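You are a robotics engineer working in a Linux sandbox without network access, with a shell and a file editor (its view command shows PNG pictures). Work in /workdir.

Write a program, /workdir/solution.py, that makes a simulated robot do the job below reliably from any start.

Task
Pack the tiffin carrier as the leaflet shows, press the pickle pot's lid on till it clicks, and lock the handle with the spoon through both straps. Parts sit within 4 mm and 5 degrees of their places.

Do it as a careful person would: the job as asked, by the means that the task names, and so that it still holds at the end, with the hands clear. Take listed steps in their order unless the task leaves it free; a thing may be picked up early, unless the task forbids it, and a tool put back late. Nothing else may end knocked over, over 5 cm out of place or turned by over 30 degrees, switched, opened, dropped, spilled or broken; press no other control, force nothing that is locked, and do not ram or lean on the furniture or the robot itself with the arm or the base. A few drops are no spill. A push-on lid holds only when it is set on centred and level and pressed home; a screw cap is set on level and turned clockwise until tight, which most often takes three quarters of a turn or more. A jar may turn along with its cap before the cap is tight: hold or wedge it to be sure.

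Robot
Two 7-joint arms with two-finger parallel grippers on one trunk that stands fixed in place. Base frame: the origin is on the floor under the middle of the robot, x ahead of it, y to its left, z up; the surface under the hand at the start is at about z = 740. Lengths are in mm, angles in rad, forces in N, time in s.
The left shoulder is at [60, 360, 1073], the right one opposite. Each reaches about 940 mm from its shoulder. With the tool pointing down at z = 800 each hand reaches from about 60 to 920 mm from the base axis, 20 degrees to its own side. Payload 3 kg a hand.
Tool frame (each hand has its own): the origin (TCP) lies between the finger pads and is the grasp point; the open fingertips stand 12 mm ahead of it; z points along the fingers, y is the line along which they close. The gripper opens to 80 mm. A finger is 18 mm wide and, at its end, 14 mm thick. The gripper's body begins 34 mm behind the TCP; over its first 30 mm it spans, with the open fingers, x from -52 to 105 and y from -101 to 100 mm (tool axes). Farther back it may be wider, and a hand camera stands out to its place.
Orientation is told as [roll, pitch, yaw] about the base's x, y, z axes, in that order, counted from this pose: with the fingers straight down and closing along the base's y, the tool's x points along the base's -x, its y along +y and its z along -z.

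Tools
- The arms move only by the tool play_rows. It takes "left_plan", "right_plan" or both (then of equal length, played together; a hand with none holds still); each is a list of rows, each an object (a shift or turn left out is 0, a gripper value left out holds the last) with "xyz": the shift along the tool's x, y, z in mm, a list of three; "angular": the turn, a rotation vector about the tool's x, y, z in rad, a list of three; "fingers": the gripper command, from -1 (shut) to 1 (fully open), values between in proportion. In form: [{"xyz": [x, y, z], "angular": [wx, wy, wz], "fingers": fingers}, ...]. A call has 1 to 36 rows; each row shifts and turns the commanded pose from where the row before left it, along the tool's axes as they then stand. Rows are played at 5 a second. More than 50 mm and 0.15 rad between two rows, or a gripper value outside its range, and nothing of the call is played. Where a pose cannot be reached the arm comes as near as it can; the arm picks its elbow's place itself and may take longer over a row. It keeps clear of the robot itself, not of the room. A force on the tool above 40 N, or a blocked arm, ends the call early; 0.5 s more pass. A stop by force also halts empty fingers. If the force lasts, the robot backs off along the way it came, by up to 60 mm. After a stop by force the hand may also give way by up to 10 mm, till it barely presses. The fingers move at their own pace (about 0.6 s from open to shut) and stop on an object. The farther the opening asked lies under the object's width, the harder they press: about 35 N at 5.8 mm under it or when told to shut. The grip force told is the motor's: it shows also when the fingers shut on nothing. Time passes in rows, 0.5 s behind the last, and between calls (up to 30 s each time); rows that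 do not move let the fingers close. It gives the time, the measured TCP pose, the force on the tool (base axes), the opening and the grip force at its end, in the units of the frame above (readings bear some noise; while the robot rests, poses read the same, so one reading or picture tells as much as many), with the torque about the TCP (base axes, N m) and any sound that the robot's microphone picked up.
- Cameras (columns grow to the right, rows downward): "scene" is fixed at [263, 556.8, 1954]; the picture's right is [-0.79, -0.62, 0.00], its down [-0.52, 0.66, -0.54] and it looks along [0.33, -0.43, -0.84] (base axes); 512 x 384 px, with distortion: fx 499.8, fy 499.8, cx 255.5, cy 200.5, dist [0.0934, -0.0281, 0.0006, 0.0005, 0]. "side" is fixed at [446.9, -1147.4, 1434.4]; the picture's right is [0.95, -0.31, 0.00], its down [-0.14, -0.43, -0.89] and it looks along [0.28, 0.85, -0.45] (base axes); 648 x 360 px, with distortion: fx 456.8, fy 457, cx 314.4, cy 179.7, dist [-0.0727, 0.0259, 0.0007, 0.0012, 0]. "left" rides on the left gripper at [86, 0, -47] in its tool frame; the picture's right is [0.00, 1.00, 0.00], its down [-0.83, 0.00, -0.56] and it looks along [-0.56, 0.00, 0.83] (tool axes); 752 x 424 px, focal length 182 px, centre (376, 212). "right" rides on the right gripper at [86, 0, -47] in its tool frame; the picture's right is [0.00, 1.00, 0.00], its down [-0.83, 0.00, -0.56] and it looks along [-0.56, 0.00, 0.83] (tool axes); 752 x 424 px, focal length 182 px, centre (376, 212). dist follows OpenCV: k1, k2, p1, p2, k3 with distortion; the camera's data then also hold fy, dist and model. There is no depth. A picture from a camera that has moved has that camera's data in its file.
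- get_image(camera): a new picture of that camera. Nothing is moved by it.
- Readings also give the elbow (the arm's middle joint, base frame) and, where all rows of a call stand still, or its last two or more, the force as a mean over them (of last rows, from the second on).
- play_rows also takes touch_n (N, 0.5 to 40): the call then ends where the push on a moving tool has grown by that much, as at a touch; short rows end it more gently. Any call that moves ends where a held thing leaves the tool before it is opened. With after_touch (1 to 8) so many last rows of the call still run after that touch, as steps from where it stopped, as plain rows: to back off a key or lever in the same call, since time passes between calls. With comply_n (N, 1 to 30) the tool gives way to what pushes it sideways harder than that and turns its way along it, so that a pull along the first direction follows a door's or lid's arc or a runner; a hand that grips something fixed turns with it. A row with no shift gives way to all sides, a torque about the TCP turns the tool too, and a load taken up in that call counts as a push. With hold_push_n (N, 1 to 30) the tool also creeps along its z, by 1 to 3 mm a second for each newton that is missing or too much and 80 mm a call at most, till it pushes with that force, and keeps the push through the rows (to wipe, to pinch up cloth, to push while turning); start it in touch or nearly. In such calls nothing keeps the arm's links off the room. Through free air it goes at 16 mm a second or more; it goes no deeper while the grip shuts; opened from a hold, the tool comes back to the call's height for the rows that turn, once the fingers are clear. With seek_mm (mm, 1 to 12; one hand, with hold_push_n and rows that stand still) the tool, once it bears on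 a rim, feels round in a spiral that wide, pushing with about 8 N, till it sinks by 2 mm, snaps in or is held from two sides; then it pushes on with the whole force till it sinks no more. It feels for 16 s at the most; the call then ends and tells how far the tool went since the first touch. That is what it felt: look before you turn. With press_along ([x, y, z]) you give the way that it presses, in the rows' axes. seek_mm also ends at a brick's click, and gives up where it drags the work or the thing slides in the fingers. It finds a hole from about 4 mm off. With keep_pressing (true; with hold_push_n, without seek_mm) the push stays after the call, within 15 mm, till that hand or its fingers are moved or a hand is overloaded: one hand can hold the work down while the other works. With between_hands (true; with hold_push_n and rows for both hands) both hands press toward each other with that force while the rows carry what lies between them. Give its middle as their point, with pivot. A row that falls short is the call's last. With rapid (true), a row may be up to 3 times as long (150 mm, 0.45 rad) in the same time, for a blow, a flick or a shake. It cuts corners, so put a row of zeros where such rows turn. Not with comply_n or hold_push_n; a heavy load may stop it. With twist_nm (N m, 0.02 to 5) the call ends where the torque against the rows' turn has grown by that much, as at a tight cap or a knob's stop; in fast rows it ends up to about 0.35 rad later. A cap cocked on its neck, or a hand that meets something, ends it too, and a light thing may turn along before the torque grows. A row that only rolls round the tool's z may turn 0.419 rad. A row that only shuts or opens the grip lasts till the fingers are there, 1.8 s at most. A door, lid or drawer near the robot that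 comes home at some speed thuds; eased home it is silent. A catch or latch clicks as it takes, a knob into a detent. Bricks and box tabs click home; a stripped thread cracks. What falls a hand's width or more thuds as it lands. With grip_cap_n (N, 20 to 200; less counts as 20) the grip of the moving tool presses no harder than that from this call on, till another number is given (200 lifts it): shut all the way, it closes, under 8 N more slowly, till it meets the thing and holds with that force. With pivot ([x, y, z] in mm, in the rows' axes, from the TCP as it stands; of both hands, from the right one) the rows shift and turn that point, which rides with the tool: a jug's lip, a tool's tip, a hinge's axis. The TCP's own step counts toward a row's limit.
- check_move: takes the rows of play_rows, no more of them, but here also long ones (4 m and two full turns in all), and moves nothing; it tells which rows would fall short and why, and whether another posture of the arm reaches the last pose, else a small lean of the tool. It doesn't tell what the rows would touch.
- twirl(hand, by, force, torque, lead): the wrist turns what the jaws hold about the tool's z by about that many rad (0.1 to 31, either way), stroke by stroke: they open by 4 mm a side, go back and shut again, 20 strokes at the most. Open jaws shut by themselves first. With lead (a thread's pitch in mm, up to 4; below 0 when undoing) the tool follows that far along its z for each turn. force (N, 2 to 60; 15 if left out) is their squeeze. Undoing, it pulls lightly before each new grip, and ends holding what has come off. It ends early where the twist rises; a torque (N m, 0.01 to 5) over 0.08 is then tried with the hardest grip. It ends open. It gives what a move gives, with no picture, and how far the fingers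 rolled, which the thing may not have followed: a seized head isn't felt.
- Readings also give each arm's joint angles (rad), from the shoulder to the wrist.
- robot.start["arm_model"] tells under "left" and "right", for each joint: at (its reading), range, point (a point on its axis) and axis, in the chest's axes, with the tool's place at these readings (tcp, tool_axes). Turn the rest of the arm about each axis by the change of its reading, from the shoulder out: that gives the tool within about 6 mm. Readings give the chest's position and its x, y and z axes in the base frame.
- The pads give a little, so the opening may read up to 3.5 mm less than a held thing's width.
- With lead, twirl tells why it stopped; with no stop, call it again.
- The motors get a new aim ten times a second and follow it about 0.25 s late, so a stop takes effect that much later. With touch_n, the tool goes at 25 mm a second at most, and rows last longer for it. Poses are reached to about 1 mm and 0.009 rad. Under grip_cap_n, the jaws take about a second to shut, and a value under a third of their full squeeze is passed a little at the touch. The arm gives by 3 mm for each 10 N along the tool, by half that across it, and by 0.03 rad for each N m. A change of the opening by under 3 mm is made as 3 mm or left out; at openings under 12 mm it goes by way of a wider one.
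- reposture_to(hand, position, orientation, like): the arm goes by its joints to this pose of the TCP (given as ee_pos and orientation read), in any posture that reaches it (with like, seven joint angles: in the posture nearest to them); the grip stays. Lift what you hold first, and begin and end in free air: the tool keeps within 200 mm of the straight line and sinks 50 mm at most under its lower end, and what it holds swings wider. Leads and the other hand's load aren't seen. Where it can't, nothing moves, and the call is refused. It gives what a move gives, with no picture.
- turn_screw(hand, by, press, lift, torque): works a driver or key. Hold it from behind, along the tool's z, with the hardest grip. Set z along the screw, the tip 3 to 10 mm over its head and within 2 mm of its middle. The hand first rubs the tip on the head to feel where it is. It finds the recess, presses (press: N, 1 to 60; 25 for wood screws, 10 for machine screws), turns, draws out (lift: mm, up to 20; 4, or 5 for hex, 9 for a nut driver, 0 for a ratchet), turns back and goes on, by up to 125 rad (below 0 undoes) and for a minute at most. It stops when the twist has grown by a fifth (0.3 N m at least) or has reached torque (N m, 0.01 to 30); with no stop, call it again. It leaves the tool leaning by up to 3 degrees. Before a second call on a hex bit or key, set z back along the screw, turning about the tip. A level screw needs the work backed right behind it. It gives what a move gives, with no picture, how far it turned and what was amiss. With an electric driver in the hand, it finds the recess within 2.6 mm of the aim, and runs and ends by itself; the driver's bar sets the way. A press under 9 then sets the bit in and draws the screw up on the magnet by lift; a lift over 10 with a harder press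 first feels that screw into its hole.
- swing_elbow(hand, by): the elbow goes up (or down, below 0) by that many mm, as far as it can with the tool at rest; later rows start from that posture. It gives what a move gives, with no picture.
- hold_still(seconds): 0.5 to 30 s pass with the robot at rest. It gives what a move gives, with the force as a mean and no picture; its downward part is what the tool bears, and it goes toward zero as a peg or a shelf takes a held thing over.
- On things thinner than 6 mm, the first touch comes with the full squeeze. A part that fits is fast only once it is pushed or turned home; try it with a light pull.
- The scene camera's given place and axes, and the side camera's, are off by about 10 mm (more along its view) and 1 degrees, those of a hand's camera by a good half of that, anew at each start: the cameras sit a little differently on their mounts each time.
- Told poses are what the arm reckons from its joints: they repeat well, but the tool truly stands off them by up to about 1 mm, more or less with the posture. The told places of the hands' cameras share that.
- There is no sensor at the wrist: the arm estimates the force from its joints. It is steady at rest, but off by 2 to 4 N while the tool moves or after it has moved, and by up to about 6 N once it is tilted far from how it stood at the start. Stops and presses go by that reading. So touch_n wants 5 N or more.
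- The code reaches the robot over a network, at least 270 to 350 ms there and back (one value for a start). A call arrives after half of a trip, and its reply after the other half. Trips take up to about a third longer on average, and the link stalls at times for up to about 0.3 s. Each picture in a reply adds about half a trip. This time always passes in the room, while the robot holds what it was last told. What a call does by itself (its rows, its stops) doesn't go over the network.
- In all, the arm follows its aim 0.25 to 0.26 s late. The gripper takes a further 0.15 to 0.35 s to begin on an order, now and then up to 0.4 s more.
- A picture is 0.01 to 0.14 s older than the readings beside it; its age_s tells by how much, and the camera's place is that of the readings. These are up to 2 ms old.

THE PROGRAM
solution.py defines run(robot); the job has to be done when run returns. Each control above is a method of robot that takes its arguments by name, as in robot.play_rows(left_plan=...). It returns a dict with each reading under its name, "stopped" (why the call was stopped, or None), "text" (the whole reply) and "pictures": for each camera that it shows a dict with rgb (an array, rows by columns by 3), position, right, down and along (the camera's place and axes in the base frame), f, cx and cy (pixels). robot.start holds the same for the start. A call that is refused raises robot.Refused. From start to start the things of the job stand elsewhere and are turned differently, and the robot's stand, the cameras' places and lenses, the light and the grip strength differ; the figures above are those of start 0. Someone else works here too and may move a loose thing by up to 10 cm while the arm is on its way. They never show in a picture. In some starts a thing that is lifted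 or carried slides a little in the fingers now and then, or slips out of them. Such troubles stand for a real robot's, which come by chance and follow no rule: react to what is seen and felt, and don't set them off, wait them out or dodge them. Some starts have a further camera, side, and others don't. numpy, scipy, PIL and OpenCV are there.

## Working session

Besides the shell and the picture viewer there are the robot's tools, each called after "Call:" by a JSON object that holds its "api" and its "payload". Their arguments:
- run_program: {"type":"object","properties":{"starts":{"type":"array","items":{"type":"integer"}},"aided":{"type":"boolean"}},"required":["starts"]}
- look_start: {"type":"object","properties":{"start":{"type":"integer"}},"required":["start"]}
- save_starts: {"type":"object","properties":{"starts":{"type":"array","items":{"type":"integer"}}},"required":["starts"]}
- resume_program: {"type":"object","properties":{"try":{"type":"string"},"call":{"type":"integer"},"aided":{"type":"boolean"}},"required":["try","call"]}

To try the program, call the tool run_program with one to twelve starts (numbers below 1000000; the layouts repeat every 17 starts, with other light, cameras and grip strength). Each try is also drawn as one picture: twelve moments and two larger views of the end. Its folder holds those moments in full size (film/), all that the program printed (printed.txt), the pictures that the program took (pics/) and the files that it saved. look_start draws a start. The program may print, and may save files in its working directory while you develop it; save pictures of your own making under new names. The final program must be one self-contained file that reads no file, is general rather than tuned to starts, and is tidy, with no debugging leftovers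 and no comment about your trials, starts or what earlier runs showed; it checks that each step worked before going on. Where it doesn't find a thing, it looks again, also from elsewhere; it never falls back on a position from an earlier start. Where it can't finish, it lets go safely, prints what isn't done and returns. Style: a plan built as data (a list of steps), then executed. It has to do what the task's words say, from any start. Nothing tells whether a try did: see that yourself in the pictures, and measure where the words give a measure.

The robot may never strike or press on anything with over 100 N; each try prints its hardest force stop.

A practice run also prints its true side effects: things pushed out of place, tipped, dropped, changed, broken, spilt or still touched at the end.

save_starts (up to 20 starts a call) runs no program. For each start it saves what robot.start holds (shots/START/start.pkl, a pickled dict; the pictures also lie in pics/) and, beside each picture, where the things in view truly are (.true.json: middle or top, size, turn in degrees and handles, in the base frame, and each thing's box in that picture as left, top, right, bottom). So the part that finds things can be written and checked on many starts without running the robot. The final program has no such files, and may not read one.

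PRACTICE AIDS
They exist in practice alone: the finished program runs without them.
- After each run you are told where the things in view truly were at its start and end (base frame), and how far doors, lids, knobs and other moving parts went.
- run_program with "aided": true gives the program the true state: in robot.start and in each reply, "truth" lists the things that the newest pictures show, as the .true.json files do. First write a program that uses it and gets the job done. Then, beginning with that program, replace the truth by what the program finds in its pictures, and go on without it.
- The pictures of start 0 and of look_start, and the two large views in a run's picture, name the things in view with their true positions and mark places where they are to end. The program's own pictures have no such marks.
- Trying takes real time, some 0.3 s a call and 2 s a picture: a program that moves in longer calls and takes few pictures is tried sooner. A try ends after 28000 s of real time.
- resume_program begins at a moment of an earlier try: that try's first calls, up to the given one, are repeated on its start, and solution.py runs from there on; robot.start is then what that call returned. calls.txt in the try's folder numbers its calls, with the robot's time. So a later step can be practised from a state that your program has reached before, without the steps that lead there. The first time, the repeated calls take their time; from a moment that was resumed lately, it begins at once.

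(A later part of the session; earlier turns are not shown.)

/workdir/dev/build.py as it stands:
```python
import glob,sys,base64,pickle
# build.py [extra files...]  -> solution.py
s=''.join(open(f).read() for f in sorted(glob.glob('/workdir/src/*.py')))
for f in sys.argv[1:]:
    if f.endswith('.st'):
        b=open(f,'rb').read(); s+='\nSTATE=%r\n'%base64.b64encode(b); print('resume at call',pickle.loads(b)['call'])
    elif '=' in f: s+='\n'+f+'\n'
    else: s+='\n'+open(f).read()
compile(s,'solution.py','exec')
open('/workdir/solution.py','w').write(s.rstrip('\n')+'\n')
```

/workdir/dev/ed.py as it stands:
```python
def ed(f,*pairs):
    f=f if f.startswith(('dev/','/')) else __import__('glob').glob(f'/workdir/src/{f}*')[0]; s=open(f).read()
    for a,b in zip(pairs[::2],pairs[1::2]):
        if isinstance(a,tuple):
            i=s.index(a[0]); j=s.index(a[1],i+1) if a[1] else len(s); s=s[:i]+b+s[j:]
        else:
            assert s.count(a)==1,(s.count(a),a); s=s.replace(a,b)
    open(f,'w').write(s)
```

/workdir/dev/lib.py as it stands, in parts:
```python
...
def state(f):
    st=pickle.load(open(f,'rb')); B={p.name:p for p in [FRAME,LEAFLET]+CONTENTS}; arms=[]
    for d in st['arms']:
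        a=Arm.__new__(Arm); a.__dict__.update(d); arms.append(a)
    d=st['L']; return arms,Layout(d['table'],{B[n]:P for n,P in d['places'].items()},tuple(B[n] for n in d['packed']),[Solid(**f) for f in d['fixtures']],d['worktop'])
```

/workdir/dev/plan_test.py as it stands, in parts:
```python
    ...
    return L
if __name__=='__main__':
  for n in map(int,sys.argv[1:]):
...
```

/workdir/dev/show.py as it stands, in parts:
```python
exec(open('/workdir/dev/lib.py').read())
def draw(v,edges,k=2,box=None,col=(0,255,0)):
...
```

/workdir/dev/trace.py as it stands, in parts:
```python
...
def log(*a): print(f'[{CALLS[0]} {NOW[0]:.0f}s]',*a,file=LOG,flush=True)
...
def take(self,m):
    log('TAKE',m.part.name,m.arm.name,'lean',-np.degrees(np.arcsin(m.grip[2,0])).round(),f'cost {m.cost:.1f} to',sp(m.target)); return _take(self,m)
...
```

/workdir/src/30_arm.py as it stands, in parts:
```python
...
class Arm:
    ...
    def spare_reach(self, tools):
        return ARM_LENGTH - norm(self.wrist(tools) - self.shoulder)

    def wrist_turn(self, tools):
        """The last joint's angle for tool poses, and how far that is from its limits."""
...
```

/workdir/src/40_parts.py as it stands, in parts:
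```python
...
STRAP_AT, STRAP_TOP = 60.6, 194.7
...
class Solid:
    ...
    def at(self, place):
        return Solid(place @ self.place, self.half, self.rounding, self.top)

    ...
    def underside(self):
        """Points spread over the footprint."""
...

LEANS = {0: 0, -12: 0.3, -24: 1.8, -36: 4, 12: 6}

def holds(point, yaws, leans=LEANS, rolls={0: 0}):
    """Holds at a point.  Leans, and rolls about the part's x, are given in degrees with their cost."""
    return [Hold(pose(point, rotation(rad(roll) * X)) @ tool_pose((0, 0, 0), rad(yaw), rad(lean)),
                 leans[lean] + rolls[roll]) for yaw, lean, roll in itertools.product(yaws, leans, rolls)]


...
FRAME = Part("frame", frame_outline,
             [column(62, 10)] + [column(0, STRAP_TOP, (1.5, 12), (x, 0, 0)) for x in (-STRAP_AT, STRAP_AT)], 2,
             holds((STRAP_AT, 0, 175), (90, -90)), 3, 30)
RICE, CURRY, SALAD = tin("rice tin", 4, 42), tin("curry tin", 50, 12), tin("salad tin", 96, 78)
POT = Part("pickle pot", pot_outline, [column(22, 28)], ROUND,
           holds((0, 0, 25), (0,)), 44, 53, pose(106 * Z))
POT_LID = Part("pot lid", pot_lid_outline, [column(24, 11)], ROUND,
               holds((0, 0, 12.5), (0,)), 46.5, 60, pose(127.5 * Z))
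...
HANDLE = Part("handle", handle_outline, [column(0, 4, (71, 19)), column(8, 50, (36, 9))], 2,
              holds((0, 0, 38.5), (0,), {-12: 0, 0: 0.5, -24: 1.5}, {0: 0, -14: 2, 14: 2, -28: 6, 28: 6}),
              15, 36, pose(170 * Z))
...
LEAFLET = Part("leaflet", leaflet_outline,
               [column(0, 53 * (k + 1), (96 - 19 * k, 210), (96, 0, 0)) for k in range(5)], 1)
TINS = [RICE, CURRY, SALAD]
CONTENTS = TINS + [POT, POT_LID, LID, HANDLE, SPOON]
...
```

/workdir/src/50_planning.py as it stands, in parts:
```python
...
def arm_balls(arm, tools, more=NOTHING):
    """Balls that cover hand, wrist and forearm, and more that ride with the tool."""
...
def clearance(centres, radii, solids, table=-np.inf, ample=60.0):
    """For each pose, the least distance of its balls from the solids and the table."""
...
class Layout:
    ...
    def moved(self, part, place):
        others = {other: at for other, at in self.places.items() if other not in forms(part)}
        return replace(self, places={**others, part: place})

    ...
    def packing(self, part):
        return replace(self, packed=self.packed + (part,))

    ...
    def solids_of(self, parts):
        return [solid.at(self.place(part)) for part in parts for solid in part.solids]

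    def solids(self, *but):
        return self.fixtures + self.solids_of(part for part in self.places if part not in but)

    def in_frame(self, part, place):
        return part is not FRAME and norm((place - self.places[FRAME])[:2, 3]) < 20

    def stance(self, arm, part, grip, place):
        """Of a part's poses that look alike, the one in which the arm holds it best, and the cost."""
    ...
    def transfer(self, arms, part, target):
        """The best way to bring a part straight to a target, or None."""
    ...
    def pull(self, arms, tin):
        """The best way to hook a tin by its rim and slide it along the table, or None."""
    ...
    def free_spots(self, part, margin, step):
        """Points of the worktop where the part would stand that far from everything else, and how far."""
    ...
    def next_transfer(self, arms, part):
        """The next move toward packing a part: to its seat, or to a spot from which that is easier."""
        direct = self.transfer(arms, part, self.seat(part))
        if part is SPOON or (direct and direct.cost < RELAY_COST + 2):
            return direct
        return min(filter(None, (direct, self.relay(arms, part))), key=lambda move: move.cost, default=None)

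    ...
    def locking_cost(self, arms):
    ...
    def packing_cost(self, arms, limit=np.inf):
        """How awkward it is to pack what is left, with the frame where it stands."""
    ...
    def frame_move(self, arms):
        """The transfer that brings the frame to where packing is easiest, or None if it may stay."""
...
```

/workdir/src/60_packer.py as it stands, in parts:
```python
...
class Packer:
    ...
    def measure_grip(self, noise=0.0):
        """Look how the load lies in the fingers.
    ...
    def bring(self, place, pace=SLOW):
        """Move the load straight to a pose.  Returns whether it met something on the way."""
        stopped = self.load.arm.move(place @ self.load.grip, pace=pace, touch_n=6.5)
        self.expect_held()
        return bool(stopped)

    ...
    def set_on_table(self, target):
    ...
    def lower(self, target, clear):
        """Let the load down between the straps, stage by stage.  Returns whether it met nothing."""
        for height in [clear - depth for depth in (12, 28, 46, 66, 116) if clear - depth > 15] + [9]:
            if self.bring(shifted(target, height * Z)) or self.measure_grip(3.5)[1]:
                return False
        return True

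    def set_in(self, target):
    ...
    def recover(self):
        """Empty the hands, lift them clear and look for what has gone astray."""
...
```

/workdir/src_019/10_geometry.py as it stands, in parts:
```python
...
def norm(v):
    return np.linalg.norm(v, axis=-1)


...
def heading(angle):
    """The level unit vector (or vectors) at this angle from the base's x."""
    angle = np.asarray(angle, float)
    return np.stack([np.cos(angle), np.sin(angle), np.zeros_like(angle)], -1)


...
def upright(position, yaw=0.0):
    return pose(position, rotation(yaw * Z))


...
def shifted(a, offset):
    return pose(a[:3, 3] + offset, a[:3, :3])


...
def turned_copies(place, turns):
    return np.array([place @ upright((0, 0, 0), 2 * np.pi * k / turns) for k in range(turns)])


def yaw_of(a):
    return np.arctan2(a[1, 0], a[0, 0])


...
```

Call:
{"api": "resume_program", "payload": {"try": "027_start37", "call": 107, "aided": true}}

```text
start 37: the program ran to its end; ended at 361 s after 90 calls; force stops 0; side effects: none; picture: runs/028_start37/film.png
truly, at the start (base frame, mm): tiffin frame middle [751.0, 225.0, 837.0], turned -89.0 degrees; chicken rice tin middle [653.0, 412.0, 766.0], turned -87.0 degrees; curry tin middle [839.0, 6.0, 766.0], turned -26.0 degrees; salad tin middle [808.0, 396.0, 766.0], turned 25.0 degrees; pickle pot middle [665.0, 519.0, 754.0], turned -1.0 degrees; tiffin lid middle [614.0, -17.0, 754.0], turned -80.0 degrees; tiffin handle middle [760.0, -194.0, 765.0], turned 125.0 degrees; tiffin spoon middle [609.0, 189.0, 759.0], turned -106.0 degrees; pickle pot lid middle [750.0, 573.0, 746.0], turned -47.0 degrees; spoon rest middle [609.0, 189.0, 749.0], turned -106.0 degrees
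truly, at the end (base frame, mm): tiffin frame middle [727.0, 215.0, 837.0], turned -110.0 degrees; chicken rice tin middle [728.0, 216.0, 770.0], turned 162.0 degrees; curry tin middle [728.0, 215.0, 816.0], turned 61.0 degrees; salad tin middle [808.0, 396.0, 766.0], turned 25.0 degrees; pickle pot middle [665.0, 519.0, 754.0], turned -1.0 degrees; tiffin lid middle [614.0, -17.0, 754.0], turned -80.0 degrees; tiffin handle middle [760.0, -194.0, 765.0], turned 125.0 degrees; tiffin spoon middle [609.0, 189.0, 759.0], turned -106.0 degrees; pickle pot lid middle [750.0, 573.0, 746.0], turned -47.0 degrees; spoon rest middle [609.0, 189.0, 749.0], turned -106.0 degrees; leaflet middle [1069.0, 267.0, 873.0], turned -102.0 degrees
done
```

```bash
cd /workdir && head -32 runs/028_start37/log.txt | cut -c1-190; grep TAKE runs/028_start37/log.txt
```

```text
[108 215s]    MOVED curry tin [839.0, 6.0, 766.0] [916.0, -34.0, 766.0] yaw -26.0 -25.0 tilt 0
[116 227s]  detect curry tin [917.3 -32.9 740.5] y0.0 t0.0 0.99/537 TRUE [916, -34, 766] z740 y-25 t0
[116 227s] ===== 3 set the curry tin on the rice tin
[120 237s]    take tin d [-1.6  1.2  1.2] [0. 0. 0.] 1.00/180 [916.8 -34.9 741.2] y110.0 t0.0 TRUE [916, -34, 766] z740 y-25 t0
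[122 240s]    take tin d [-0.  -0.   1.1] [0. 0. 0.] 0.99/346 [916.8 -34.9 741.1] y110.0 t0.0 TRUE [916, -34, 766] z740 y-25 t0
[124 243s]    take tin d [0.  0.1 1.2] [0. 0. 0.] 0.98/481 [916.7 -34.9 741.2] y110.0 t0.0 TRUE [916, -34, 766] z740 y-25 t0
[125 250s]    MOVED curry tin [916.0, -34.0, 766.0] [852.0, -58.0, 766.0] yaw -25.0 -26.0 tilt 0
[134 265s]  detect curry tin [852.2 -58.5 741.1] y0.0 t0.0 1.00/540 TRUE [852, -58, 766] z740 y-26 t0
[134 265s] TAKE curry tin right lean -24.0 cost 12.7 to [768.    6.1 740. ] y110.0 t0.0
[137 271s]    take tin d [-0.3  0.4  1.2] [0. 0. 0.] 1.00/155 [852.2 -58.9 741.2] y150.0 t0.0 TRUE [852, -58, 766] z740 y-26 t0
[139 273s]    take tin d [-0.1 -0.2  1.4] [0. 0. 0.] 0.99/298 [852.4 -58.8 741.4] y150.0 t0.0 TRUE [852, -58, 766] z740 y-26 t0
[141 277s]    take tin d [ 0.  -0.   1.3] [0. 0. 0.] 0.97/427 [852.4 -58.8 741.3] y150.0 t0.0 TRUE [852, -58, 766] z740 y-26 t0
[145 282s]    held [-1.9  1.1  0.3] [0.5 0.1 0. ] 0.93/113 disp2.4 o4.3 at [852.6 -59.6 753.9] y150.0 t0.3 TRUE [853, -60, 779] z752 y-28 t1
[147 285s]    held [-0.   0.1 -0.1] [ 0.1  0.1 -0. ] 0.96/118 disp0.3 o4.3 at [768.3   5.8 753.7] y110.0 t0.2 TRUE [768, 7, 778] z752 y-68 t0
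[149 290s]    STOP stopped in row 10 (right hand): the force on the tool changed by as mu [421.3, 451.3, 1079.5] [715.3, -10.4, 789.3]
[153 294s]    locate tin d [ 0.6 -0.4  1.1] [-0.2 -0.  -0. ] 0.93/146 [768.2   6.8 741.1] y110.0 t0.2 TRUE [768, 8, 766] z740 y-68 t0
[157 297s]    locate tin d [ 0.6 -0.5  1.1] [-0.2 -0.2 -0. ] 0.94/426 [768.3   6.9 741.1] y110.0 t0.2 TRUE [768, 8, 766] z740 y-68 t0
[157 297s] TAKE curry tin left lean -0.0 cost 0.2 to [728.4 216.  790. ] y-120.6 t0.0
[161 308s]    take tin d [ 1.3 -1.1 -0. ] [0. 0. 0.] 0.99/179 [768.8   8.5 740. ] y110.0 t0.0 TRUE [768, 8, 766] z740 y-68 t0
[163 310s]    take tin d [-0.1 -0.2  0.2] [0. 0. 0.] 0.99/336 [769.    8.4 740.2] y110.0 t0.0 TRUE [768, 8, 766] z740 y-68 t0
[165 314s]    take tin d [0.  0.1 0.2] [0. 0. 0.] 0.96/475 [768.9   8.4 740.2] y110.0 t0.0 TRUE [768, 8, 766] z740 y-68 t0
[169 318s]    held [ 0.   0.7 -0.6] [ 0.1  0.2 -0. ] 0.97/122 disp1.1 o3.9 at [769.    8.7 753.8] y110.1 t0.3 TRUE [767, 8, 779] z753 y-68 t0
[171 326s]    held [-0.1 -0.  -0.2] [ 0.1  0.  -0. ] 0.84/106 disp0.3 o3.9 at [668.9 251.6 946.6] y-120.8 t0.4 TRUE [668, 251, 972] z946 y61 t1
[171 326s]    gauge outline d [-0.2  0.3  1.2] [0. 0. 0.] 0.83/244 [728.1 215.9 741.2] y69.4 t0.0 TRUE [727, 215, 837] z740 y-110 t0
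[173 328s]    held [-0. -0. -0.] [-0. -0.  0.] 0.85/107 disp0.1 o3.9 at [728.5 216.8 946.4] y-120.7 t0.4 TRUE [728, 216, 972] z946 y61 t0
[173 328s]    gauge outline d [ 0.3 -0.2  0.2] [0.  0.  0.3] 0.78/402 [728.3 216.1 740.2] y69.6 t0.0 TRUE [727, 215, 837] z740 y-110 t0
[175 330s]    held [-0.  -0.  -0.1] [0. 0. 0.] 0.84/106 disp0.1 o3.9 at [727.6 215.5 940.7] y-120.2 t0.1 TRUE [727, 214, 967] z940 y61 t0
[175 330s]    gauge outline d [ 0.1 -0.   0.2] [0.  0.  0.1] 0.77/563 [728.4 216.2 740.2] y69.8 t0.0 TRUE [727, 215, 837] z740 y-110 t0
[177 332s]    held [-0. -0. -0.] [ 0. -0. -0.] 0.87/110 disp0.1 o3.9 at [728.8 216.2 928.2] y-120.2 t0.2 TRUE [728, 215, 954] z928 y61 t0
[179 334s]    held [-0.  -0.  -0.1] [ 0. -0. -0.] 0.85/107 disp0.1 o3.9 at [728.9 216.3 913.6] y-120.3 t0.3 TRUE [728, 215, 939] z913 y61 t0
[181 337s]    held [-0.  -0.1 -0.1] [ 0.  0. -0.] 0.87/109 disp0.1 o3.9 at [728.5 216.2 894.8] y-120.2 t0.0 TRUE [727, 215, 920] z894 y61 t0
[183 339s]    held [-0.1 -0.1 -0.1] [0. 0. 0.] 0.88/111 disp0.2 o3.9 at [727.9 216.4 874.3] y-120.3 t0.0 TRUE [727, 215, 900] z874 y61 t0
[134 265s] TAKE curry tin right lean -24.0 cost 12.7 to [768.    6.1 740. ] y110.0 t0.0
[157 297s] TAKE curry tin left lean -0.0 cost 0.2 to [728.4 216.  790. ] y-120.6 t0.0
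```

```bash
cd /workdir && sed -n '/===== 4/,/===== 5/p' runs/027_start33/log.txt | cut -c1-175 | head -50; sed -n '/===== 7/,/===== 8/p' runs/027_start40/log.txt | cut -c1-700
```

```text
[217 362s] ===== 4 set the salad tin on the curry tin
[217 362s] TAKE salad tin left lean -0.0 cost 0.1 to [682.9  57.1 836. ] y-80.5 t0.0
[221 371s]    take tin d [ 0.1 -0.3 -0.5] [0. 0. 0.] 0.98/176 [831.5 257.  739.5] y20.0 t0.0 TRUE [832, 256, 766] z740 y94 t0
[223 373s]    take tin d [-0.  -0.1 -1. ] [0. 0. 0.] 0.94/321 [831.5 257.  739. ] y20.0 t0.0 TRUE [832, 256, 766] z740 y94 t0
[225 377s]    take tin d [-0.1  0.  -1. ] [0. 0. 0.] 0.90/446 [831.4 257.  739. ] y20.0 t0.0 TRUE [832, 256, 766] z740 y94 t0
[229 381s]    held [-0.3  0.5 -1. ] [-0.1  0.1  0. ] 0.76/94 disp1.3 o4.0 at [831.7 256.6 753.9] y20.1 t0.1 TRUE [832, 256, 780] z754 y93 t0
[231 388s]    held [ 0.9 -0.6 -2.5] [ 1.2  0.2 -0. ] 0.74/89 disp4.2 o3.8 at [613.8  45.7 947.2] y-80.1 t0.2 TRUE [615, 44, 972] z945 y-5 t1
[231 388s]    gauge outline d [ 0.4  2.3 -1.3] [ 0.   0.  -0.5] 0.86/215 [680.9  58.2 738.7] y69.0 t0.0 TRUE [682, 57, 837] z740 y-111 t0
[233 391s]    held [-0.7  0.7 -0.1] [-0.7 -0.1 -0. ] 0.85/104 disp1.8 o3.8 at [681.7  57.3 946.7] y-81.2 t0.3 TRUE [684, 57, 973] z947 y-6 t1
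[233 391s]    gauge outline d [ 0.  -0.2 -1.9] [ 0.   0.  -0.4] 0.84/409 [681.1  58.2 738.1] y68.7 t0.0 TRUE [682, 57, 837] z740 y-111 t0
[235 392s]    held [-0.7  0.7 -0.2] [-0.7 -0.1 -0. ] 0.83/102 disp1.8 o3.8 at [680.3  58.  940.9] y-81.2 t0.5 TRUE [682, 58, 968] z941 y-6 t1
[235 392s]    gauge outline d [ 0.   0.  -1.8] [0. 0. 0.] 0.83/600 [681.1  58.2 738.2] y68.7 t0.0 TRUE [682, 57, 837] z740 y-111 t0
[237 394s]    held [-0.7  0.7 -0.2] [-0.6 -0.1 -0. ] 0.80/98 disp1.7 o3.8 at [681.9  58.4 928.7] y-81.7 t0.4 TRUE [684, 58, 955] z929 y-7 t0
[238 397s]    STOP stopped in row 3 (left hand): the force on the tool changed by as much [738.4, 65.8, 978.2] [417.7, -449.2, 1080.5]
[241 399s]    held [-3.3 -0.5 -0.6] [-1.   3.6  0. ] 0.82/100 disp5.6 o3.8 at [611.3  49.1 948.2] y-81.2 t0.1 TRUE [613, 50, 975] z943 y-6 t4
[241 399s]    gauge outline d [-0.1  0.  -1. ] [0.  0.  0.2] 0.87/219 [681.   58.1 739. ] y68.9 t0.0 TRUE [682, 57, 837] z740 y-111 t0
[243 402s]    held [-0.4  0.7  0.2] [0.1 0.1 0. ] 0.86/105 disp0.9 o3.8 at [680.9  58.4 946.9] y-80.9 t0.2 TRUE [683, 58, 974] z948 y-6 t0
[243 402s]    gauge outline d [ 0.1 -0.2 -1.7] [ 0.   0.  -0.1] 0.81/403 [681.2  58.1 738.3] y68.8 t0.0 TRUE [682, 57, 837] z740 y-111 t0
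[245 403s]    held [-0.5  0.7  0.2] [0.1 0.2 0. ] 0.89/108 disp1.0 o3.8 at [681.7  57.3 941.2] y-80.9 t0.1 TRUE [684, 57, 969] z942 y-6 t0
[245 403s]    gauge outline d [ 0.1 -0.  -1.7] [ 0.   0.  -0.1] 0.80/589 [681.3  58.2 738.3] y68.7 t0.0 TRUE [682, 57, 837] z740 y-111 t0
[247 405s]    held [-0.5  0.7  0.2] [0.1 0.2 0. ] 0.87/106 disp1.0 o3.8 at [681.   58.1 928.5] y-81.4 t0.2 TRUE [683, 58, 956] z929 y-6 t1
[249 407s]    held [-0.6  0.9  0.3] [0.1 0.2 0. ] 0.89/108 disp1.2 o3.8 at [681.1  57.9 911.7] y-81.4 t0.2 TRUE [683, 58, 939] z912 y-6 t1
[251 410s]    held [-0.4  0.8  0.3] [0.1 0.2 0. ] 0.88/107 disp1.0 o3.8 at [680.7  58.9 895.6] y-81.2 t0.4 TRUE [683, 58, 923] z896 y-6 t0
[252 412s]    STOP stopped in row 3 (left hand): the force on the tool changed by as much [738.1, 67.0, 943.6] [417.8, -449.2, 1080.5]
[255 415s]    held [-0.8  0.3  0. ] [-0.   0.8  0. ] 0.83/101 disp1.2 o3.8 at [611.2  49.  945.1] y-81.1 t0.4 TRUE [613, 49, 972] z945 y-6 t1
[255 415s]    gauge outline d [ 0.1  0.2 -1.5] [ 0.   0.  -0.1] 0.87/222 [681.1  58.4 738.5] y68.7 t0.0 TRUE [683, 57, 837] z740 y-111 t0
[257 417s]    held [-0.3  0.4  0.1] [0.1 0.  0. ] 0.86/105 disp0.5 o3.8 at [681.2  57.9 947. ] y-81.7 t0.2 TRUE [683, 57, 974] z947 y-6 t1
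[257 417s]    gauge outline d [ 0.   0.  -1.4] [0. 0. 0.] 0.82/414 [681.1  58.4 738.6] y68.7 t0.0 TRUE [683, 57, 837] z740 y-111 t0
[259 419s]    held [-0.2  0.4  0.1] [0.1 0.  0. ] 0.86/105 disp0.5 o3.8 at [680.7  58.2 941.2] y-81.2 t0.4 TRUE [683, 58, 968] z942 y-6 t0
[259 419s]    gauge outline d [-0.  -0.  -1.4] [ 0.  0. -0.] 0.81/600 [681.1  58.3 738.6] y68.7 t0.0 TRUE [683, 57, 837] z740 y-111 t0
[261 421s]    held [-0.3  0.4  0.1] [0.1 0.1 0. ] 0.89/109 disp0.5 o3.8 at [681.2  58.8 928.7] y-81.2 t0.1 TRUE [683, 58, 956] z929 y-6 t0
[262 423s]    STOP stopped in row 3 (left hand): the force on the tool changed by as much [737.7, 67.5, 980.1] [417.7, -449.2, 1080.5]
[263 424s] TROUBLE the salad tin does not go in
[266 431s]    held [-2.6 -0.1 -0.5] [0.1 3.3 0. ] 0.79/96 disp4.6 o3.8 at [831.1 257.8 754.2] y-0.0 t0.1 TRUE [830, 257, 781] z751 y75 t3
[268 436s]    STOP stopped in row 11 (left hand): the force on the tool changed by as muc [831.0, 312.7, 792.5] [417.6, -449.2, 1080.6]
[272 440s]    locate tin d [-0.3  1.1 -0.8] [-0.1 -0.  -0. ] 0.83/127 [831.1 258.1 739.2] y-0.0 t0.1 TRUE [832, 257, 766] z740 y75 t0
[276 444s]    locate tin d [-0.3  1.  -0.9] [-0.2  0.  -0. ] 0.90/446 [831.1 258.  739.1] y-0.0 t0.2 TRUE [832, 257, 766] z740 y75 t0
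[278 448s] TAKE salad tin left lean -0.0 cost 0.1 to [681.1  58.3 836. ] y-81.3 t0.0
[281 451s]    take tin d [-0.2  0.2 -0.7] [0. 0. 0.] 0.97/174 [830.8 258.1 739.3] y20.0 t0.0 TRUE [832, 257, 766] z740 y75 t0
[283 454s]    take tin d [ 0.1 -0.2 -1.1] [0. 0. 0.] 0.95/321 [831.  258.  738.9] y20.0 t0.0 TRUE [832, 257, 766] z740 y75 t0
[285 457s]    take tin d [ 0.1  0.1 -1.1] [0. 0. 0.] 0.88/436 [831.1 258.1 738.9] y20.0 t0.0 TRUE [832, 257, 766] z740 y75 t0
[289 461s]    held [-0.   0.2 -1.6] [-0.2 -0.2  0. ] 0.76/94 disp1.9 o4.0 at [831.1 257.6 754.6] y20.2 t0.2 TRUE [832, 257, 780] z754 y75 t0
[291 468s]    held [-0.   0.2 -0. ] [0.2 0.  0. ] 0.86/106 disp0.4 o4.0 at [612.7  47.5 946.9] y-81.4 t0.2 TRUE [614, 46, 974] z947 y-26 t0
[291 468s]    gauge outline d [-0.3  0.1 -1.1] [0.  0.  0.4] 0.84/207 [680.9  58.1 738.9] y69.1 t0.0 TRUE [683, 57, 837] z740 y-111 t0
[293 470s]    held [-0.  0.  0.] [0. 0. 0.] 0.89/109 disp0.1 o4.0 at [680.6  58.2 946.1] y-80.9 t0.2 TRUE [681, 57, 973] z947 y-26 t0
[293 470s]    gauge outline d [ 0.1 -0.2 -2.1] [ 0.   0.  -0.3] 0.82/393 [681.1  58.1 737.9] y68.8 t0.0 TRUE [683, 57, 837] z740 y-111 t0
[295 472s]    held [-0.1  0.1 -0. ] [0. 0. 0.] 0.85/104 disp0.1 o4.0 at [681.8  57.9 940.7] y-80.9 t0.2 TRUE [683, 56, 968] z941 y-26 t0
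[295 472s]    gauge outline d [ 0.1  0.1 -2.1] [0. 0. 0.] 0.80/571 [681.1  58.2 737.9] y68.8 t0.0 TRUE [683, 57, 837] z740 y-111 t0
[297 474s]    held [-0.1  0.1  0. ] [0. 0. 0.] 0.87/107 disp0.2 o4.0 at [680.6  58.4 928.9] y-81.4 t0.2 TRUE [682, 57, 956] z930 y-27 t0
[299 476s]    held [-0.1  0.2  0. ] [0.1 0.  0. ] 0.87/107 disp0.2 o4.0 at [680.9  59.4 912.5] y-81.4 t0.2 TRUE [682, 58, 939] z913 y-27 t0
[241 404s] ===== 7 press the pot's lid on till it clicks
[245 408s]    press pot_lid d [-0.4 -1.1 -1.5] [0. 0. 0.] 0.91/62 [733.7  12.2 866. ] y-49.5 t0.0 TRUE [732, 12, 873] z867 y-46 t0
[249 412s]    press pot_lid d [-0.3 -1.1 -1.4] [0. 0. 0.] 0.95/130 [733.8  12.1 866.1] y-49.5 t0.0 TRUE [732, 12, 873] z867 y-46 t0
[251 417s]    STOP stopped in row 10 (left hand): the force on the tool changed by as muc [733.2, 11.7, 891.1] [420.4, -449.4, 1078.6]
[256 427s]    HEARD snap
[257 428s]    SHORT left want [733.2  11.7 916.1] y130.7 t180.0 is [732.4  12.  895.5] y130.7 t179.8 spare 47.21751681355693 (np.float64(-0.38266269980593015), np.float64(2.45966269980593)) [0.55, 0.86, -0.106, 1.22, 0.091, 1.061, -0.426] []
[260 431s] ===== 8 lay the tiffin lid on the salad tin
```

```bash
cd /workdir && nproc && python3 - <<'E'
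exec(open('dev/ed.py').read())
ed('60','''        """Let the load down between the straps, stage by stage.  Returns whether it met nothing."""
        for height in [clear - depth for depth in (12, 28, 46, 66, 116) if clear - depth > 15] + [9]:
            if self.bring(shifted(target, height * Z)) or self.measure_grip(3.5)[1]:
                return False
        return True
''','''        """Let the load down between the straps, stage by stage.  Returns whether it has at most brushed them."""
        for height in [clear - depth for depth in (12, 28, 46, 66, 116) if clear - depth > 15] + [9]:
            for last_try in (False, True):
                touched = self.bring(shifted(target, height * Z))
                if self.measure_grip(3.5)[1] or (touched and last_try):
                    return False
                if not touched:
                    break
        return True
''')
E
cat > dev/fuzz.py <<'E'
import os
os.environ['OMP_NUM_THREADS']=os.environ['OPENBLAS_NUM_THREADS']='1'
exec(open('/workdir/dev/lib.py').read())
from multiprocessing import Pool
F={}
for f in sorted(glob.glob('/workdir/runs/0[12][0789]_*/state_1.st')):
    if f.split('/')[-2][:3] in('018','019','020','027'): F[int(f.split('/')[-2].split('start')[1])%17]=f
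def shove(L,part,rng):
    for _ in range(200):
        P=shifted(L.places[part],rng.uniform(50,100)*heading(rng.uniform(0,7)))
        pts=np.vstack([s.at(P).underside() for s in part.solids])+Z
        if clearance(pts[None],np.zeros(len(pts)),L.solids(part))[0]>10 and pts[:,0].min()>L.worktop[:,0].min()-15: return P
def finish(L,arms,part):
    s=''
    for k in range(4):
        t=L.next_transfer(arms,part)
        if not t:
            t=L.pull(arms,part) if part in TINS else None
            if not t: return None
            s+='P'
        elif L.in_frame(part,t.target): return s+'D'
        else: s+='R'
        L=L.moved(part,t.target)
def job(n):
    arms,L=state(F[n]); rng=np.random.default_rng(n); out=[]; tot=0
    def settle(L):
        m=L.frame_move(arms); return L.moved(FRAME,m.target) if m else L
    for k in range(3):
        P=shove(L,FRAME,rng)
        if P is not None:
            tot+=1; M=settle(L.moved(FRAME,P)); c=M.packing_cost(arms)
            if c>200: out.append(f'frame {P[:2,3].round()} cost {c:.0f}')
    L=settle(L); out.insert(0,f'cost {L.packing_cost(arms):.0f} lock {replace(L,packed=tuple(CONTENTS[:-1])).locking_cost(arms):.0f}')
    for part in CONTENTS[:-1]:
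        for k in range(8):
            P=shove(L,part,rng)
            if P is None: continue
            tot+=1
            if not finish(L.moved(part,P),arms,part): out.append(f'{part.name} {P[:2,3].round()} y{np.degrees(yaw_of(P)):.0f}')
        L=L.packing(part)
    print(n,tot,out,flush=True)
if __name__=='__main__':
    print(sorted(F)); Pool(os.cpu_count()).map(job,[int(a) for a in sys.argv[1:]] or sorted(F),1)
E
time timeout 560 python3 dev/fuzz.py
```

```text
2
[0, 1, 2, 3, 4, 5, 6, 7, 8, 9, 10, 11, 12, 13, 14, 15, 16]
1 59 ['cost 31 lock 19', 'frame [886.  58.] cost 1645', 'frame [869.  51.] cost 1621']
0 59 ['cost 48 lock 35', 'frame [882.   4.] cost 1954', 'frame [920.   8.] cost 2242']
3 59 ['cost 48 lock 19']
2 59 ['cost 72 lock 35']
5 59 ['cost 52 lock 35']
4 59 ['cost 41 lock 19']
6 59 ['cost 45 lock 35']
7 59 ['cost 44 lock 21', 'salad tin [1018.  193.] y0']
9 59 ['cost 35 lock 19']
8 59 ['cost 71 lock 19', 'salad tin [1002.  326.] y0']
10 59 ['cost 77 lock 37']
11 59 ['cost 42 lock 34', 'frame [898. 117.] cost 2604']
12 59 ['cost 39 lock 19']
13 59 ['cost 72 lock 35', 'handle [ 638. -424.] y-2']
14 59 ['cost 34 lock 19']
15 59 ['cost 40 lock 19']
16 59 ['cost 29 lock 19']
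real	7m2.762s
user	13m12.869s
sys	0m10.609s
```

```bash
cd /workdir && cat > /tmp/v.py <<'E'
exec(open('/workdir/dev/fuzz.py').read().split("if __name__")[0])
for n,xy in ((1,(886,58)),(1,(869,51)),(0,(882,4)),(0,(920,8)),(11,(898,117))):
    arms,L=state(F[n]); P=upright((*xy,740),yaw_of(L.places[FRAME])); M=L.moved(FRAME,P)
    print(n,xy,np.degrees(yaw_of(P)).round(),'leaflet',L.places[LEAFLET][:2,3].round(),np.degrees(yaw_of(L.places[LEAFLET])).round())
    for h in FRAME.holds:
        r=[]
        for a in arms:
            T=turned_copies(P,2)@h.grip
            r.append(f"{a.name[0]} sp{a.spare_reach(T).round()} wt{a.wrist_turn(T)[1].round(1)} cl{clearance(*arm_balls(a,T),M.solids(FRAME),740).round()} own{clearance(*arm_balls(a,T),M.solids_of([FRAME]),740).round()} {M.stance(a,FRAME,h.grip,P)[1]:.0f}")
        print('  ',-np.degrees(np.arcsin(h.grip[2,0])).round(),h.grip[1,0].round(),r)
E
python3 /tmp/v.py
```

```text
1 (886, 58) 45.0 leaflet [971.  35.] -10.0
   -0.0 -1.0 ['l sp[-101.  -50.] wt[0.  2.4] cl[21. 60.] own[14. 14.] inf', 'r sp[-178.  -63.] wt[1.8 0.8] cl[21. 60.] own[14. 14.] inf']
   -12.0 -1.0 ['l sp[-64. -93.] wt[-0.   2.4] cl[42. 60.] own[12. 12.] inf', 'r sp[-166.  -78.] wt[1.8 0.9] cl[42. 60.] own[12. 12.] inf']
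   -24.0 -1.0 ['l sp[ -32. -137.] wt[-0.1  2.5] cl[53. 60.] own[12. 12.] inf', 'r sp[-156.  -95.] wt[1.9 0.9] cl[53. 60.] own[12. 12.] inf']
   -36.0 -1.0 ['l sp[  -7. -180.] wt[-0.2  2.5] cl[60. 60.] own[12. 12.] inf', 'r sp[-149. -112.] wt[1.9 0.9] cl[60. 60.] own[12. 12.] inf']
   12.0 -1.0 ['l sp[-141.  -11.] wt[0.  2.5] cl[ 6. 60.] own[12. 12.] inf', 'r sp[-191.  -49.] wt[1.8 0.8] cl[ 6. 60.] own[12. 12.] inf']
   -0.0 1.0 ['l sp[-101.  -50.] wt[2.6 0.1] cl[37. 60.] own[14. 14.] inf', 'r sp[-178.  -63.] wt[0.8 1.7] cl[37. 60.] own[14. 14.] inf']
   -12.0 1.0 ['l sp[-141.  -11.] wt[2.6 0.1] cl[29. 60.] own[12. 12.] inf', 'r sp[-191.  -49.] wt[0.8 1.8] cl[29. 60.] own[12. 12.] inf']
   -24.0 1.0 ['l sp[-183.   23.] wt[2.6 0.1] cl[22. 60.] own[12. 12.] inf', 'r sp[-206.  -38.] wt[0.8 1.8] cl[22. 60.] own[12. 12.] inf']
   -36.0 1.0 ['l sp[-223.   49.] wt[ 2.6 -0. ] cl[ 6. 60.] own[12. 12.] inf', 'r sp[-222.  -30.] wt[0.8 1.9] cl[ 6. 60.] own[12. 12.] inf']
   12.0 1.0 ['l sp[-64. -93.] wt[2.6 0.1] cl[45. 60.] own[12. 12.] inf', 'r sp[-166.  -78.] wt[0.8 1.7] cl[45. 60.] own[12. 12.] inf']
1 (869, 51) 45.0 leaflet [971.  35.] -10.0
   -0.0 -1.0 ['l sp[-87. -37.] wt[0.  2.4] cl[35. 60.] own[14. 14.] inf', 'r sp[-160.  -44.] wt[1.8 0.8] cl[35. 60.] own[14. 14.] inf']
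   -12.0 -1.0 ['l sp[-50. -80.] wt[-0.   2.4] cl[54. 60.] own[12. 12.] inf', 'r sp[-148.  -60.] wt[1.8 0.9] cl[54. 60.] own[12. 12.] inf']
   -24.0 -1.0 ['l sp[ -17. -125.] wt[-0.1  2.4] cl[60. 60.] own[12. 12.] inf', 'r sp[-138.  -77.] wt[1.9 0.9] cl[60. 60.] own[12. 12.] inf']
   -36.0 -1.0 ['l sp[   8. -168.] wt[-0.1  2.5] cl[60. 60.] own[12. 12.] inf', 'r sp[-131.  -94.] wt[1.9 0.9] cl[60. 60.] own[12. 12.] inf']
   12.0 -1.0 ['l sp[-127.    2.] wt[0.  2.5] cl[22. 60.] own[12. 12.] inf', 'r sp[-173.  -31.] wt[1.8 0.8] cl[22. 60.] own[12. 12.] inf']
   -0.0 1.0 ['l sp[-87. -37.] wt[2.6 0.2] cl[53. 60.] own[14. 14.] inf', 'r sp[-160.  -44.] wt[0.8 1.7] cl[53. 60.] own[14. 14.] inf']
   -12.0 1.0 ['l sp[-127.    2.] wt[2.6 0.1] cl[45. 60.] own[12. 12.] inf', 'r sp[-173.  -31.] wt[0.8 1.8] cl[45. 60.] own[12. 12.] inf']
   -24.0 1.0 ['l sp[-169.   36.] wt[2.6 0.1] cl[35. 60.] own[12. 12.] inf', 'r sp[-188.  -20.] wt[0.8 1.8] cl[35. 60.] own[12. 12.] inf']
   -36.0 1.0 ['l sp[-210.   62.] wt[2.6 0. ] cl[20. 60.] own[12. 12.] inf', 'r sp[-203.  -12.] wt[0.8 1.9] cl[20. 60.] own[12. 12.] inf']
   12.0 1.0 ['l sp[-50. -80.] wt[2.6 0.2] cl[60. 60.] own[12. 12.] inf', 'r sp[-148.  -60.] wt[0.8 1.7] cl[60. 60.] own[12. 12.] inf']
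0 (882, 4) 3.0 leaflet [1021.   35.] 14.0
   -0.0 -1.0 ['l sp[-145.  -37.] wt[0.1 2.6] cl[38. 60.] own[14. 14.] inf', 'r sp[-150.  -37.] wt[2.4 0.1] cl[38. 60.] own[14. 14.] inf']
   -12.0 -1.0 ['l sp[-128.  -58.] wt[0.1 2.6] cl[35. 60.] own[12. 12.] inf', 'r sp[-166.  -22.] wt[2.4 0.2] cl[35. 60.] own[12. 12.] inf']
   -24.0 -1.0 ['l sp[-113.  -81.] wt[0.2 2.6] cl[33. 60.] own[12. 12.] inf', 'r sp[-183.   -8.] wt[2.5 0.2] cl[33. 60.] own[12. 12.] inf']
   -36.0 -1.0 ['l sp[-101. -105.] wt[0.2 2.6] cl[32. 60.] own[12. 12.] inf', 'r sp[-200.    2.] wt[2.5 0.3] cl[32. 60.] own[12. 12.] inf']
   12.0 -1.0 ['l sp[-164.  -17.] wt[0.1 2.5] cl[40. 60.] own[12. 12.] inf', 'r sp[-136.  -55.] wt[2.4 0.1] cl[40. 60.] own[12. 12.] inf']
   -0.0 1.0 ['l sp[-145.  -37.] wt[2.5 0. ] cl[38. 60.] own[14. 14.] inf', 'r sp[-150.  -37.] wt[0.2 2.5] cl[38. 60.] own[14. 14.] inf']
   -12.0 1.0 ['l sp[-164.  -17.] wt[2.5 0.1] cl[40. 60.] own[12. 12.] inf', 'r sp[-136.  -55.] wt[0.2 2.5] cl[40. 60.] own[12. 12.] inf']
   -24.0 1.0 ['l sp[-185.   -0.] wt[2.5 0.1] cl[41. 60.] own[12. 12.] inf', 'r sp[-125.  -74.] wt[0.3 2.5] cl[41. 60.] own[12. 12.] inf']
   -36.0 1.0 ['l sp[-205.   13.] wt[2.5 0.2] cl[42. 60.] own[12. 12.] inf', 'r sp[-116.  -94.] wt[0.3 2.5] cl[42. 60.] own[12. 12.] inf']
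   12.0 1.0 ['l sp[-128.  -58.] wt[ 2.5 -0. ] cl[35. 60.] own[12. 12.] inf', 'r sp[-166.  -22.] wt[0.1 2.4] cl[35. 60.] own[12. 12.] inf']
0 (920, 8) 3.0 leaflet [1021.   35.] 14.0
   -0.0 -1.0 ['l sp[-179.  -69.] wt[0.1 2.5] cl[ 2. 60.] own[14. 14.] inf', 'r sp[-187.  -73.] wt[2.4 0.1] cl[ 2. 60.] own[14. 14.] inf']
   -12.0 -1.0 ['l sp[-162.  -90.] wt[0.1 2.6] cl[-1. 60.] own[12. 12.] inf', 'r sp[-202.  -58.] wt[2.4 0.2] cl[-1. 60.] own[12. 12.] inf']
   -24.0 -1.0 ['l sp[-148. -112.] wt[0.2 2.6] cl[-4. 60.] own[12. 12.] inf', 'r sp[-218.  -45.] wt[2.4 0.2] cl[-4. 60.] own[12. 12.] inf']
   -36.0 -1.0 ['l sp[-137. -134.] wt[0.3 2.6] cl[-6. 60.] own[12. 12.] inf', 'r sp[-235.  -36.] wt[2.4 0.3] cl[-6. 60.] own[12. 12.] inf']
   12.0 -1.0 ['l sp[-197.  -50.] wt[0.1 2.5] cl[ 4. 60.] own[12. 12.] inf', 'r sp[-173.  -91.] wt[2.4 0.1] cl[ 4. 60.] own[12. 12.] inf']
   -0.0 1.0 ['l sp[-179.  -69.] wt[2.5 0. ] cl[ 2. 60.] own[14. 14.] inf', 'r sp[-187.  -73.] wt[0.2 2.5] cl[ 2. 60.] own[14. 14.] inf']
   -12.0 1.0 ['l sp[-197.  -50.] wt[2.5 0.1] cl[ 4. 60.] own[12. 12.] inf', 'r sp[-173.  -91.] wt[0.2 2.5] cl[ 4. 60.] own[12. 12.] inf']
   -24.0 1.0 ['l sp[-217.  -34.] wt[2.5 0.1] cl[ 5. 60.] own[12. 12.] inf', 'r sp[-162. -109.] wt[0.3 2.5] cl[ 5. 60.] own[12. 12.] inf']
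   -36.0 1.0 ['l sp[-237.  -22.] wt[2.5 0.2] cl[ 5. 60.] own[12. 12.] inf', 'r sp[-153. -128.] wt[0.3 2.5] cl[ 5. 60.] own[12. 12.] inf']
   12.0 1.0 ['l sp[-162.  -90.] wt[2.4 0. ] cl[-1. 60.] own[12. 12.] inf', 'r sp[-202.  -58.] wt[0.1 2.4] cl[-1. 60.] own[12. 12.] inf']
11 (898, 117) 45.0 leaflet [981. 124.] -9.0
   -0.0 -1.0 ['l sp[-98. -39.] wt[-0.1  2.5] cl[17. 60.] own[14. 14.] inf', 'r sp[-217. -100.] wt[1.8 0.8] cl[17. 60.] own[14. 14.] inf']
   -12.0 -1.0 ['l sp[-62. -80.] wt[-0.1  2.5] cl[37. 60.] own[12. 12.] inf', 'r sp[-207. -113.] wt[1.9 0.8] cl[37. 60.] own[12. 12.] inf']
   -24.0 -1.0 ['l sp[ -31. -123.] wt[-0.1  2.5] cl[44. 60.] own[12. 12.] inf', 'r sp[-199. -128.] wt[1.9 0.8] cl[44. 60.] own[12. 12.] inf']
   -36.0 -1.0 ['l sp[  -7. -165.] wt[-0.2  2.5] cl[52. 60.] own[12. 12.] inf', 'r sp[-193. -143.] wt[2.  0.8] cl[52. 60.] own[12. 12.] inf']
   12.0 -1.0 ['l sp[-136.   -1.] wt[-0.   2.5] cl[ 0. 60.] own[12. 12.] inf', 'r sp[-229.  -89.] wt[1.8 0.7] cl[ 0. 60.] own[12. 12.] inf']
   -0.0 1.0 ['l sp[-98. -39.] wt[2.6 0.1] cl[29. 60.] own[14. 14.] inf', 'r sp[-217. -100.] wt[0.8 1.8] cl[29. 60.] own[14. 14.] inf']
   -12.0 1.0 ['l sp[-136.   -1.] wt[2.6 0. ] cl[21. 60.] own[12. 12.] inf', 'r sp[-229.  -89.] wt[0.8 1.8] cl[21. 60.] own[12. 12.] inf']
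   -24.0 1.0 ['l sp[-176.   32.] wt[ 2.6 -0. ] cl[14. 60.] own[12. 12.] inf', 'r sp[-241.  -80.] wt[0.8 1.9] cl[14. 60.] own[12. 12.] inf']
   -36.0 1.0 ['l sp[-215.   57.] wt[ 2.7 -0.1] cl[ 0. 60.] own[12. 12.] inf', 'r sp[-255.  -73.] wt[0.8 2. ] cl[ 0. 60.] own[12. 12.] inf']
   12.0 1.0 ['l sp[-62. -80.] wt[2.7 0.1] cl[37. 60.] own[12. 12.] inf', 'r sp[-207. -113.] wt[0.7 1.8] cl[37. 60.] own[12. 12.] inf']
```

```bash
cd /workdir && python3 - <<'E'
exec(open('dev/ed.py').read())
ed('40','holds((STRAP_AT, 0, 175), (90, -90)), 3, 30)','holds((STRAP_AT, 0, 175), (90, -90), {**LEANS, 24: 9, 36: 12, 46: 16}), 3, 30)')
E
cat > /tmp/v.py <<'E'
exec(open('/workdir/dev/fuzz.py').read().split("if __name__")[0])
for n,xy in ((1,(886,58)),(1,(869,51)),(0,(882,4)),(0,(920,8)),(11,(898,117)),(6,(880,85)),(14,(850,-40)),(15,(900,177)),(8,(880,0))):
    arms,L=state(F[n]); P=upright((*xy,740),yaw_of(L.places[FRAME])); M=L.moved(FRAME,P); t=time.time()
    m=M.frame_move(arms)
    print(n,xy,np.degrees(yaw_of(P)).round(),m and (m.arm.name,-np.degrees(np.arcsin(m.grip[2,0])).round(),round(m.cost),m.target[:2,3].round(),round(M.moved(FRAME,m.target).packing_cost(arms))),round(time.time()-t))
E
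python3 /tmp/v.py | sed 's/np.float64//g'
```

```text
1 (886, 58) 45.0 ('left', (36.0), 17, array([725.,  85.]), 31) 10
1 (869, 51) 45.0 ('left', (24.0), 14, array([725.,  85.]), 31) 10
0 (882, 4) 3.0 ('left', (36.0), 23, array([734.,  43.]), 48) 10
0 (920, 8) 3.0 None 2
11 (898, 117) 45.0 ('left', (24.0), 15, array([727.,  14.]), 42) 10
6 (880, 85) 84.0 ('left', (-24.0), 10, array([735.,  12.]), 45) 11
14 (850, -40) 78.0 ('right', (-24.0), 8, array([686., -58.]), 40) 9
15 (900, 177) -79.0 ('left', (-24.0), 11, array([734., 195.]), 40) 9
8 (880, 0) -46.0 ('right', (36.0), 18, array([649.,  83.]), 71) 16
```

```bash
cd /workdir && cat > dev/fuzz2.py <<'E'
exec(open('/workdir/dev/fuzz.py').read().split("if __name__")[0])
def job2(n):
    f=F[n].replace('state_1','state_2'); arms,L=state(f); rng=np.random.default_rng(n); out=[]; tot=0
    fr=L.places[FRAME][:3,3]
    for part in CONTENTS:
        k=0
        for _ in range(300):
            src=L.places[part][:3,3]; u=rng.uniform(0.1,1); p=src+u*(fr-src)+rng.normal(0,45,3); p[2]=740+part.heights[-1]
            P=upright(p,yaw_of(L.places[part])+rng.normal(0,.6))
            pts=np.vstack([s.at(P).underside() for s in part.solids])+Z
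            if clearance(pts[None],np.zeros(len(pts)),L.solids(part))[0]<1 or pts[:,0].min()<L.worktop[:,0].min()-15: continue
            tot+=1; k+=1
            if not finish(L.moved(part,P),arms,part): out.append(f'{part.name} d{norm(P[:3,3]-fr):.0f}')
            if k==4: break
        L=L.packing(part)
    print(n,tot,out,flush=True)
Pool(2).map(job2,sorted(F),1)
E
time timeout 560 python3 dev/fuzz2.py;  python3 dev/build.py dev/trace.py runs/027_start35/state_1.st UPTO=2 'PRE="FRAME.holds=holds((STRAP_AT,0,175),(90,-90),{36:0})"'
```

```text
1 32 ['pickle pot d86', 'spoon d93', 'spoon d77']
0 32 ['spoon d95']
2 32 ['pickle pot d100', 'spoon d85', 'spoon d97', 'spoon d127', 'spoon d162']
3 32 ['handle d278', 'spoon d70', 'spoon d120', 'spoon d68']
4 32 ['pickle pot d95', 'spoon d72']
6 32 ['spoon d78']
5 32 ['pickle pot d86', 'pot lid d102', 'spoon d100']
8 32 ['spoon d113', 'spoon d99', 'spoon d137', 'spoon d83']
7 32 ['pickle pot d91', 'handle d95', 'spoon d75']
9 32 ['pot lid d102', 'handle d126', 'handle d118', 'spoon d76']
10 32 ['pickle pot d95', 'pickle pot d93', 'pickle pot d85', 'pickle pot d88', 'spoon d92', 'spoon d92', 'spoon d103']
11 32 ['pot lid d92', 'handle d191', 'handle d142', 'spoon d198', 'spoon d224', 'spoon d97', 'spoon d211']
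12 32 ['salad tin d364', 'handle d107', 'spoon d76', 'spoon d76', 'spoon d81', 'spoon d72']
14 32 ['spoon d77', 'spoon d70']
13 32 ['handle d133', 'handle d82', 'handle d116', 'spoon d217', 'spoon d137', 'spoon d199', 'spoon d129']
16 32 []
15 32 ['pickle pot d88']
resume at call 27
real	0m19.944s
user	0m38.590s
sys	0m0.111s
```

```bash
cd /workdir && python3 - <<'E'
exec(open('dev/ed.py').read())
ed('40','{**LEANS, 24: 9, 36: 12, 46: 16}), 3, 30)','{**LEANS, 40: 15}), 3, 30)',
'LEANS = {0: 0, -12: 0.3, -24: 1.8, -36: 4, 12: 6}','LEANS = {0: 0, -12: 0.3, -24: 1.8, -36: 4, 12: 6, 24: 10, 32: 13}',
'''              holds((0, 0, 38.5), (0,), {-12: 0, 0: 0.5, -24: 1.5}, {0: 0, -14: 2, 14: 2, -28: 6, 28: 6}),''',
'''              holds((0, 0, 38.5), (0,), {-12: 0, 0: 0.5, -24: 1.5, 20: 12}, {0: 0, -14: 2, 14: 2, -28: 6, 28: 6}),''')
E
python3 dev/fuzz2.py | sed "s/'spoon d[0-9]*',* *//g"; python3 /tmp/v.py | sed 's/np.float64//g' | head -5
cat > dev/x5.py <<'E'
def exp(pk):
    L=pk.layout
    for part,h in ((FRAME,holds((STRAP_AT,0,175),(90,-90),{40:0})),(POT,holds((0,0,25),(0,),{32:0})),(POT_LID,holds((0,0,12.5),(0,),{24:0})),(HANDLE,holds((0,0,38.5),(0,),{20:0})),(RICE,holds((0,56,49.5),(0,180),{32:0}))):
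        part.holds=h; spots,room=pk.layout.free_spots(part,30,30); m=None
        for s in spots[np.argsort(np.abs(norm(spots-pk.layout.places[part][:3,3])-100))][:40]:
            m=m or pk.layout.transfer(pk.arms,part,upright(s,yaw_of(pk.layout.places[part])))
        if not m: log('none for',part.name); continue
        try: pk.take(m); pk.set_on_table(m.target)
        except Trouble: pk.recover()
E
python3 dev/build.py dev/trace.py dev/x5.py runs/027_start35/state_1.st UPTO=1 'PRE="exp(pk)"'
```

```text
1 32 ['pickle pot d86', ]
0 32 []
2 32 []
3 32 ['handle d278', ]
4 32 []
6 32 []
5 32 ['pickle pot d86', ]
8 32 []
7 32 ['handle d95', ]
9 32 ['handle d126', 'handle d118', ]
10 32 ['pickle pot d85', 'pickle pot d88', ]
11 32 ['pot lid d92', 'handle d142', ]
12 32 ['salad tin d364', 'handle d107', ]
14 32 []
13 32 ['handle d133', 'handle d82', 'handle d116', ]
16 32 []
15 32 []
1 (886, 58) 45.0 ('left', (32.0), 17, array([725.,  85.]), 31) 11
1 (869, 51) 45.0 ('left', (24.0), 15, array([725.,  85.]), 31) 11
0 (882, 4) 3.0 ('left', (40.0), 25, array([734.,  43.]), 48) 10
0 (920, 8) 3.0 None 2
11 (898, 117) 45.0 ('left', (24.0), 16, array([727.,  14.]), 42) 10
resume at call 27
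```

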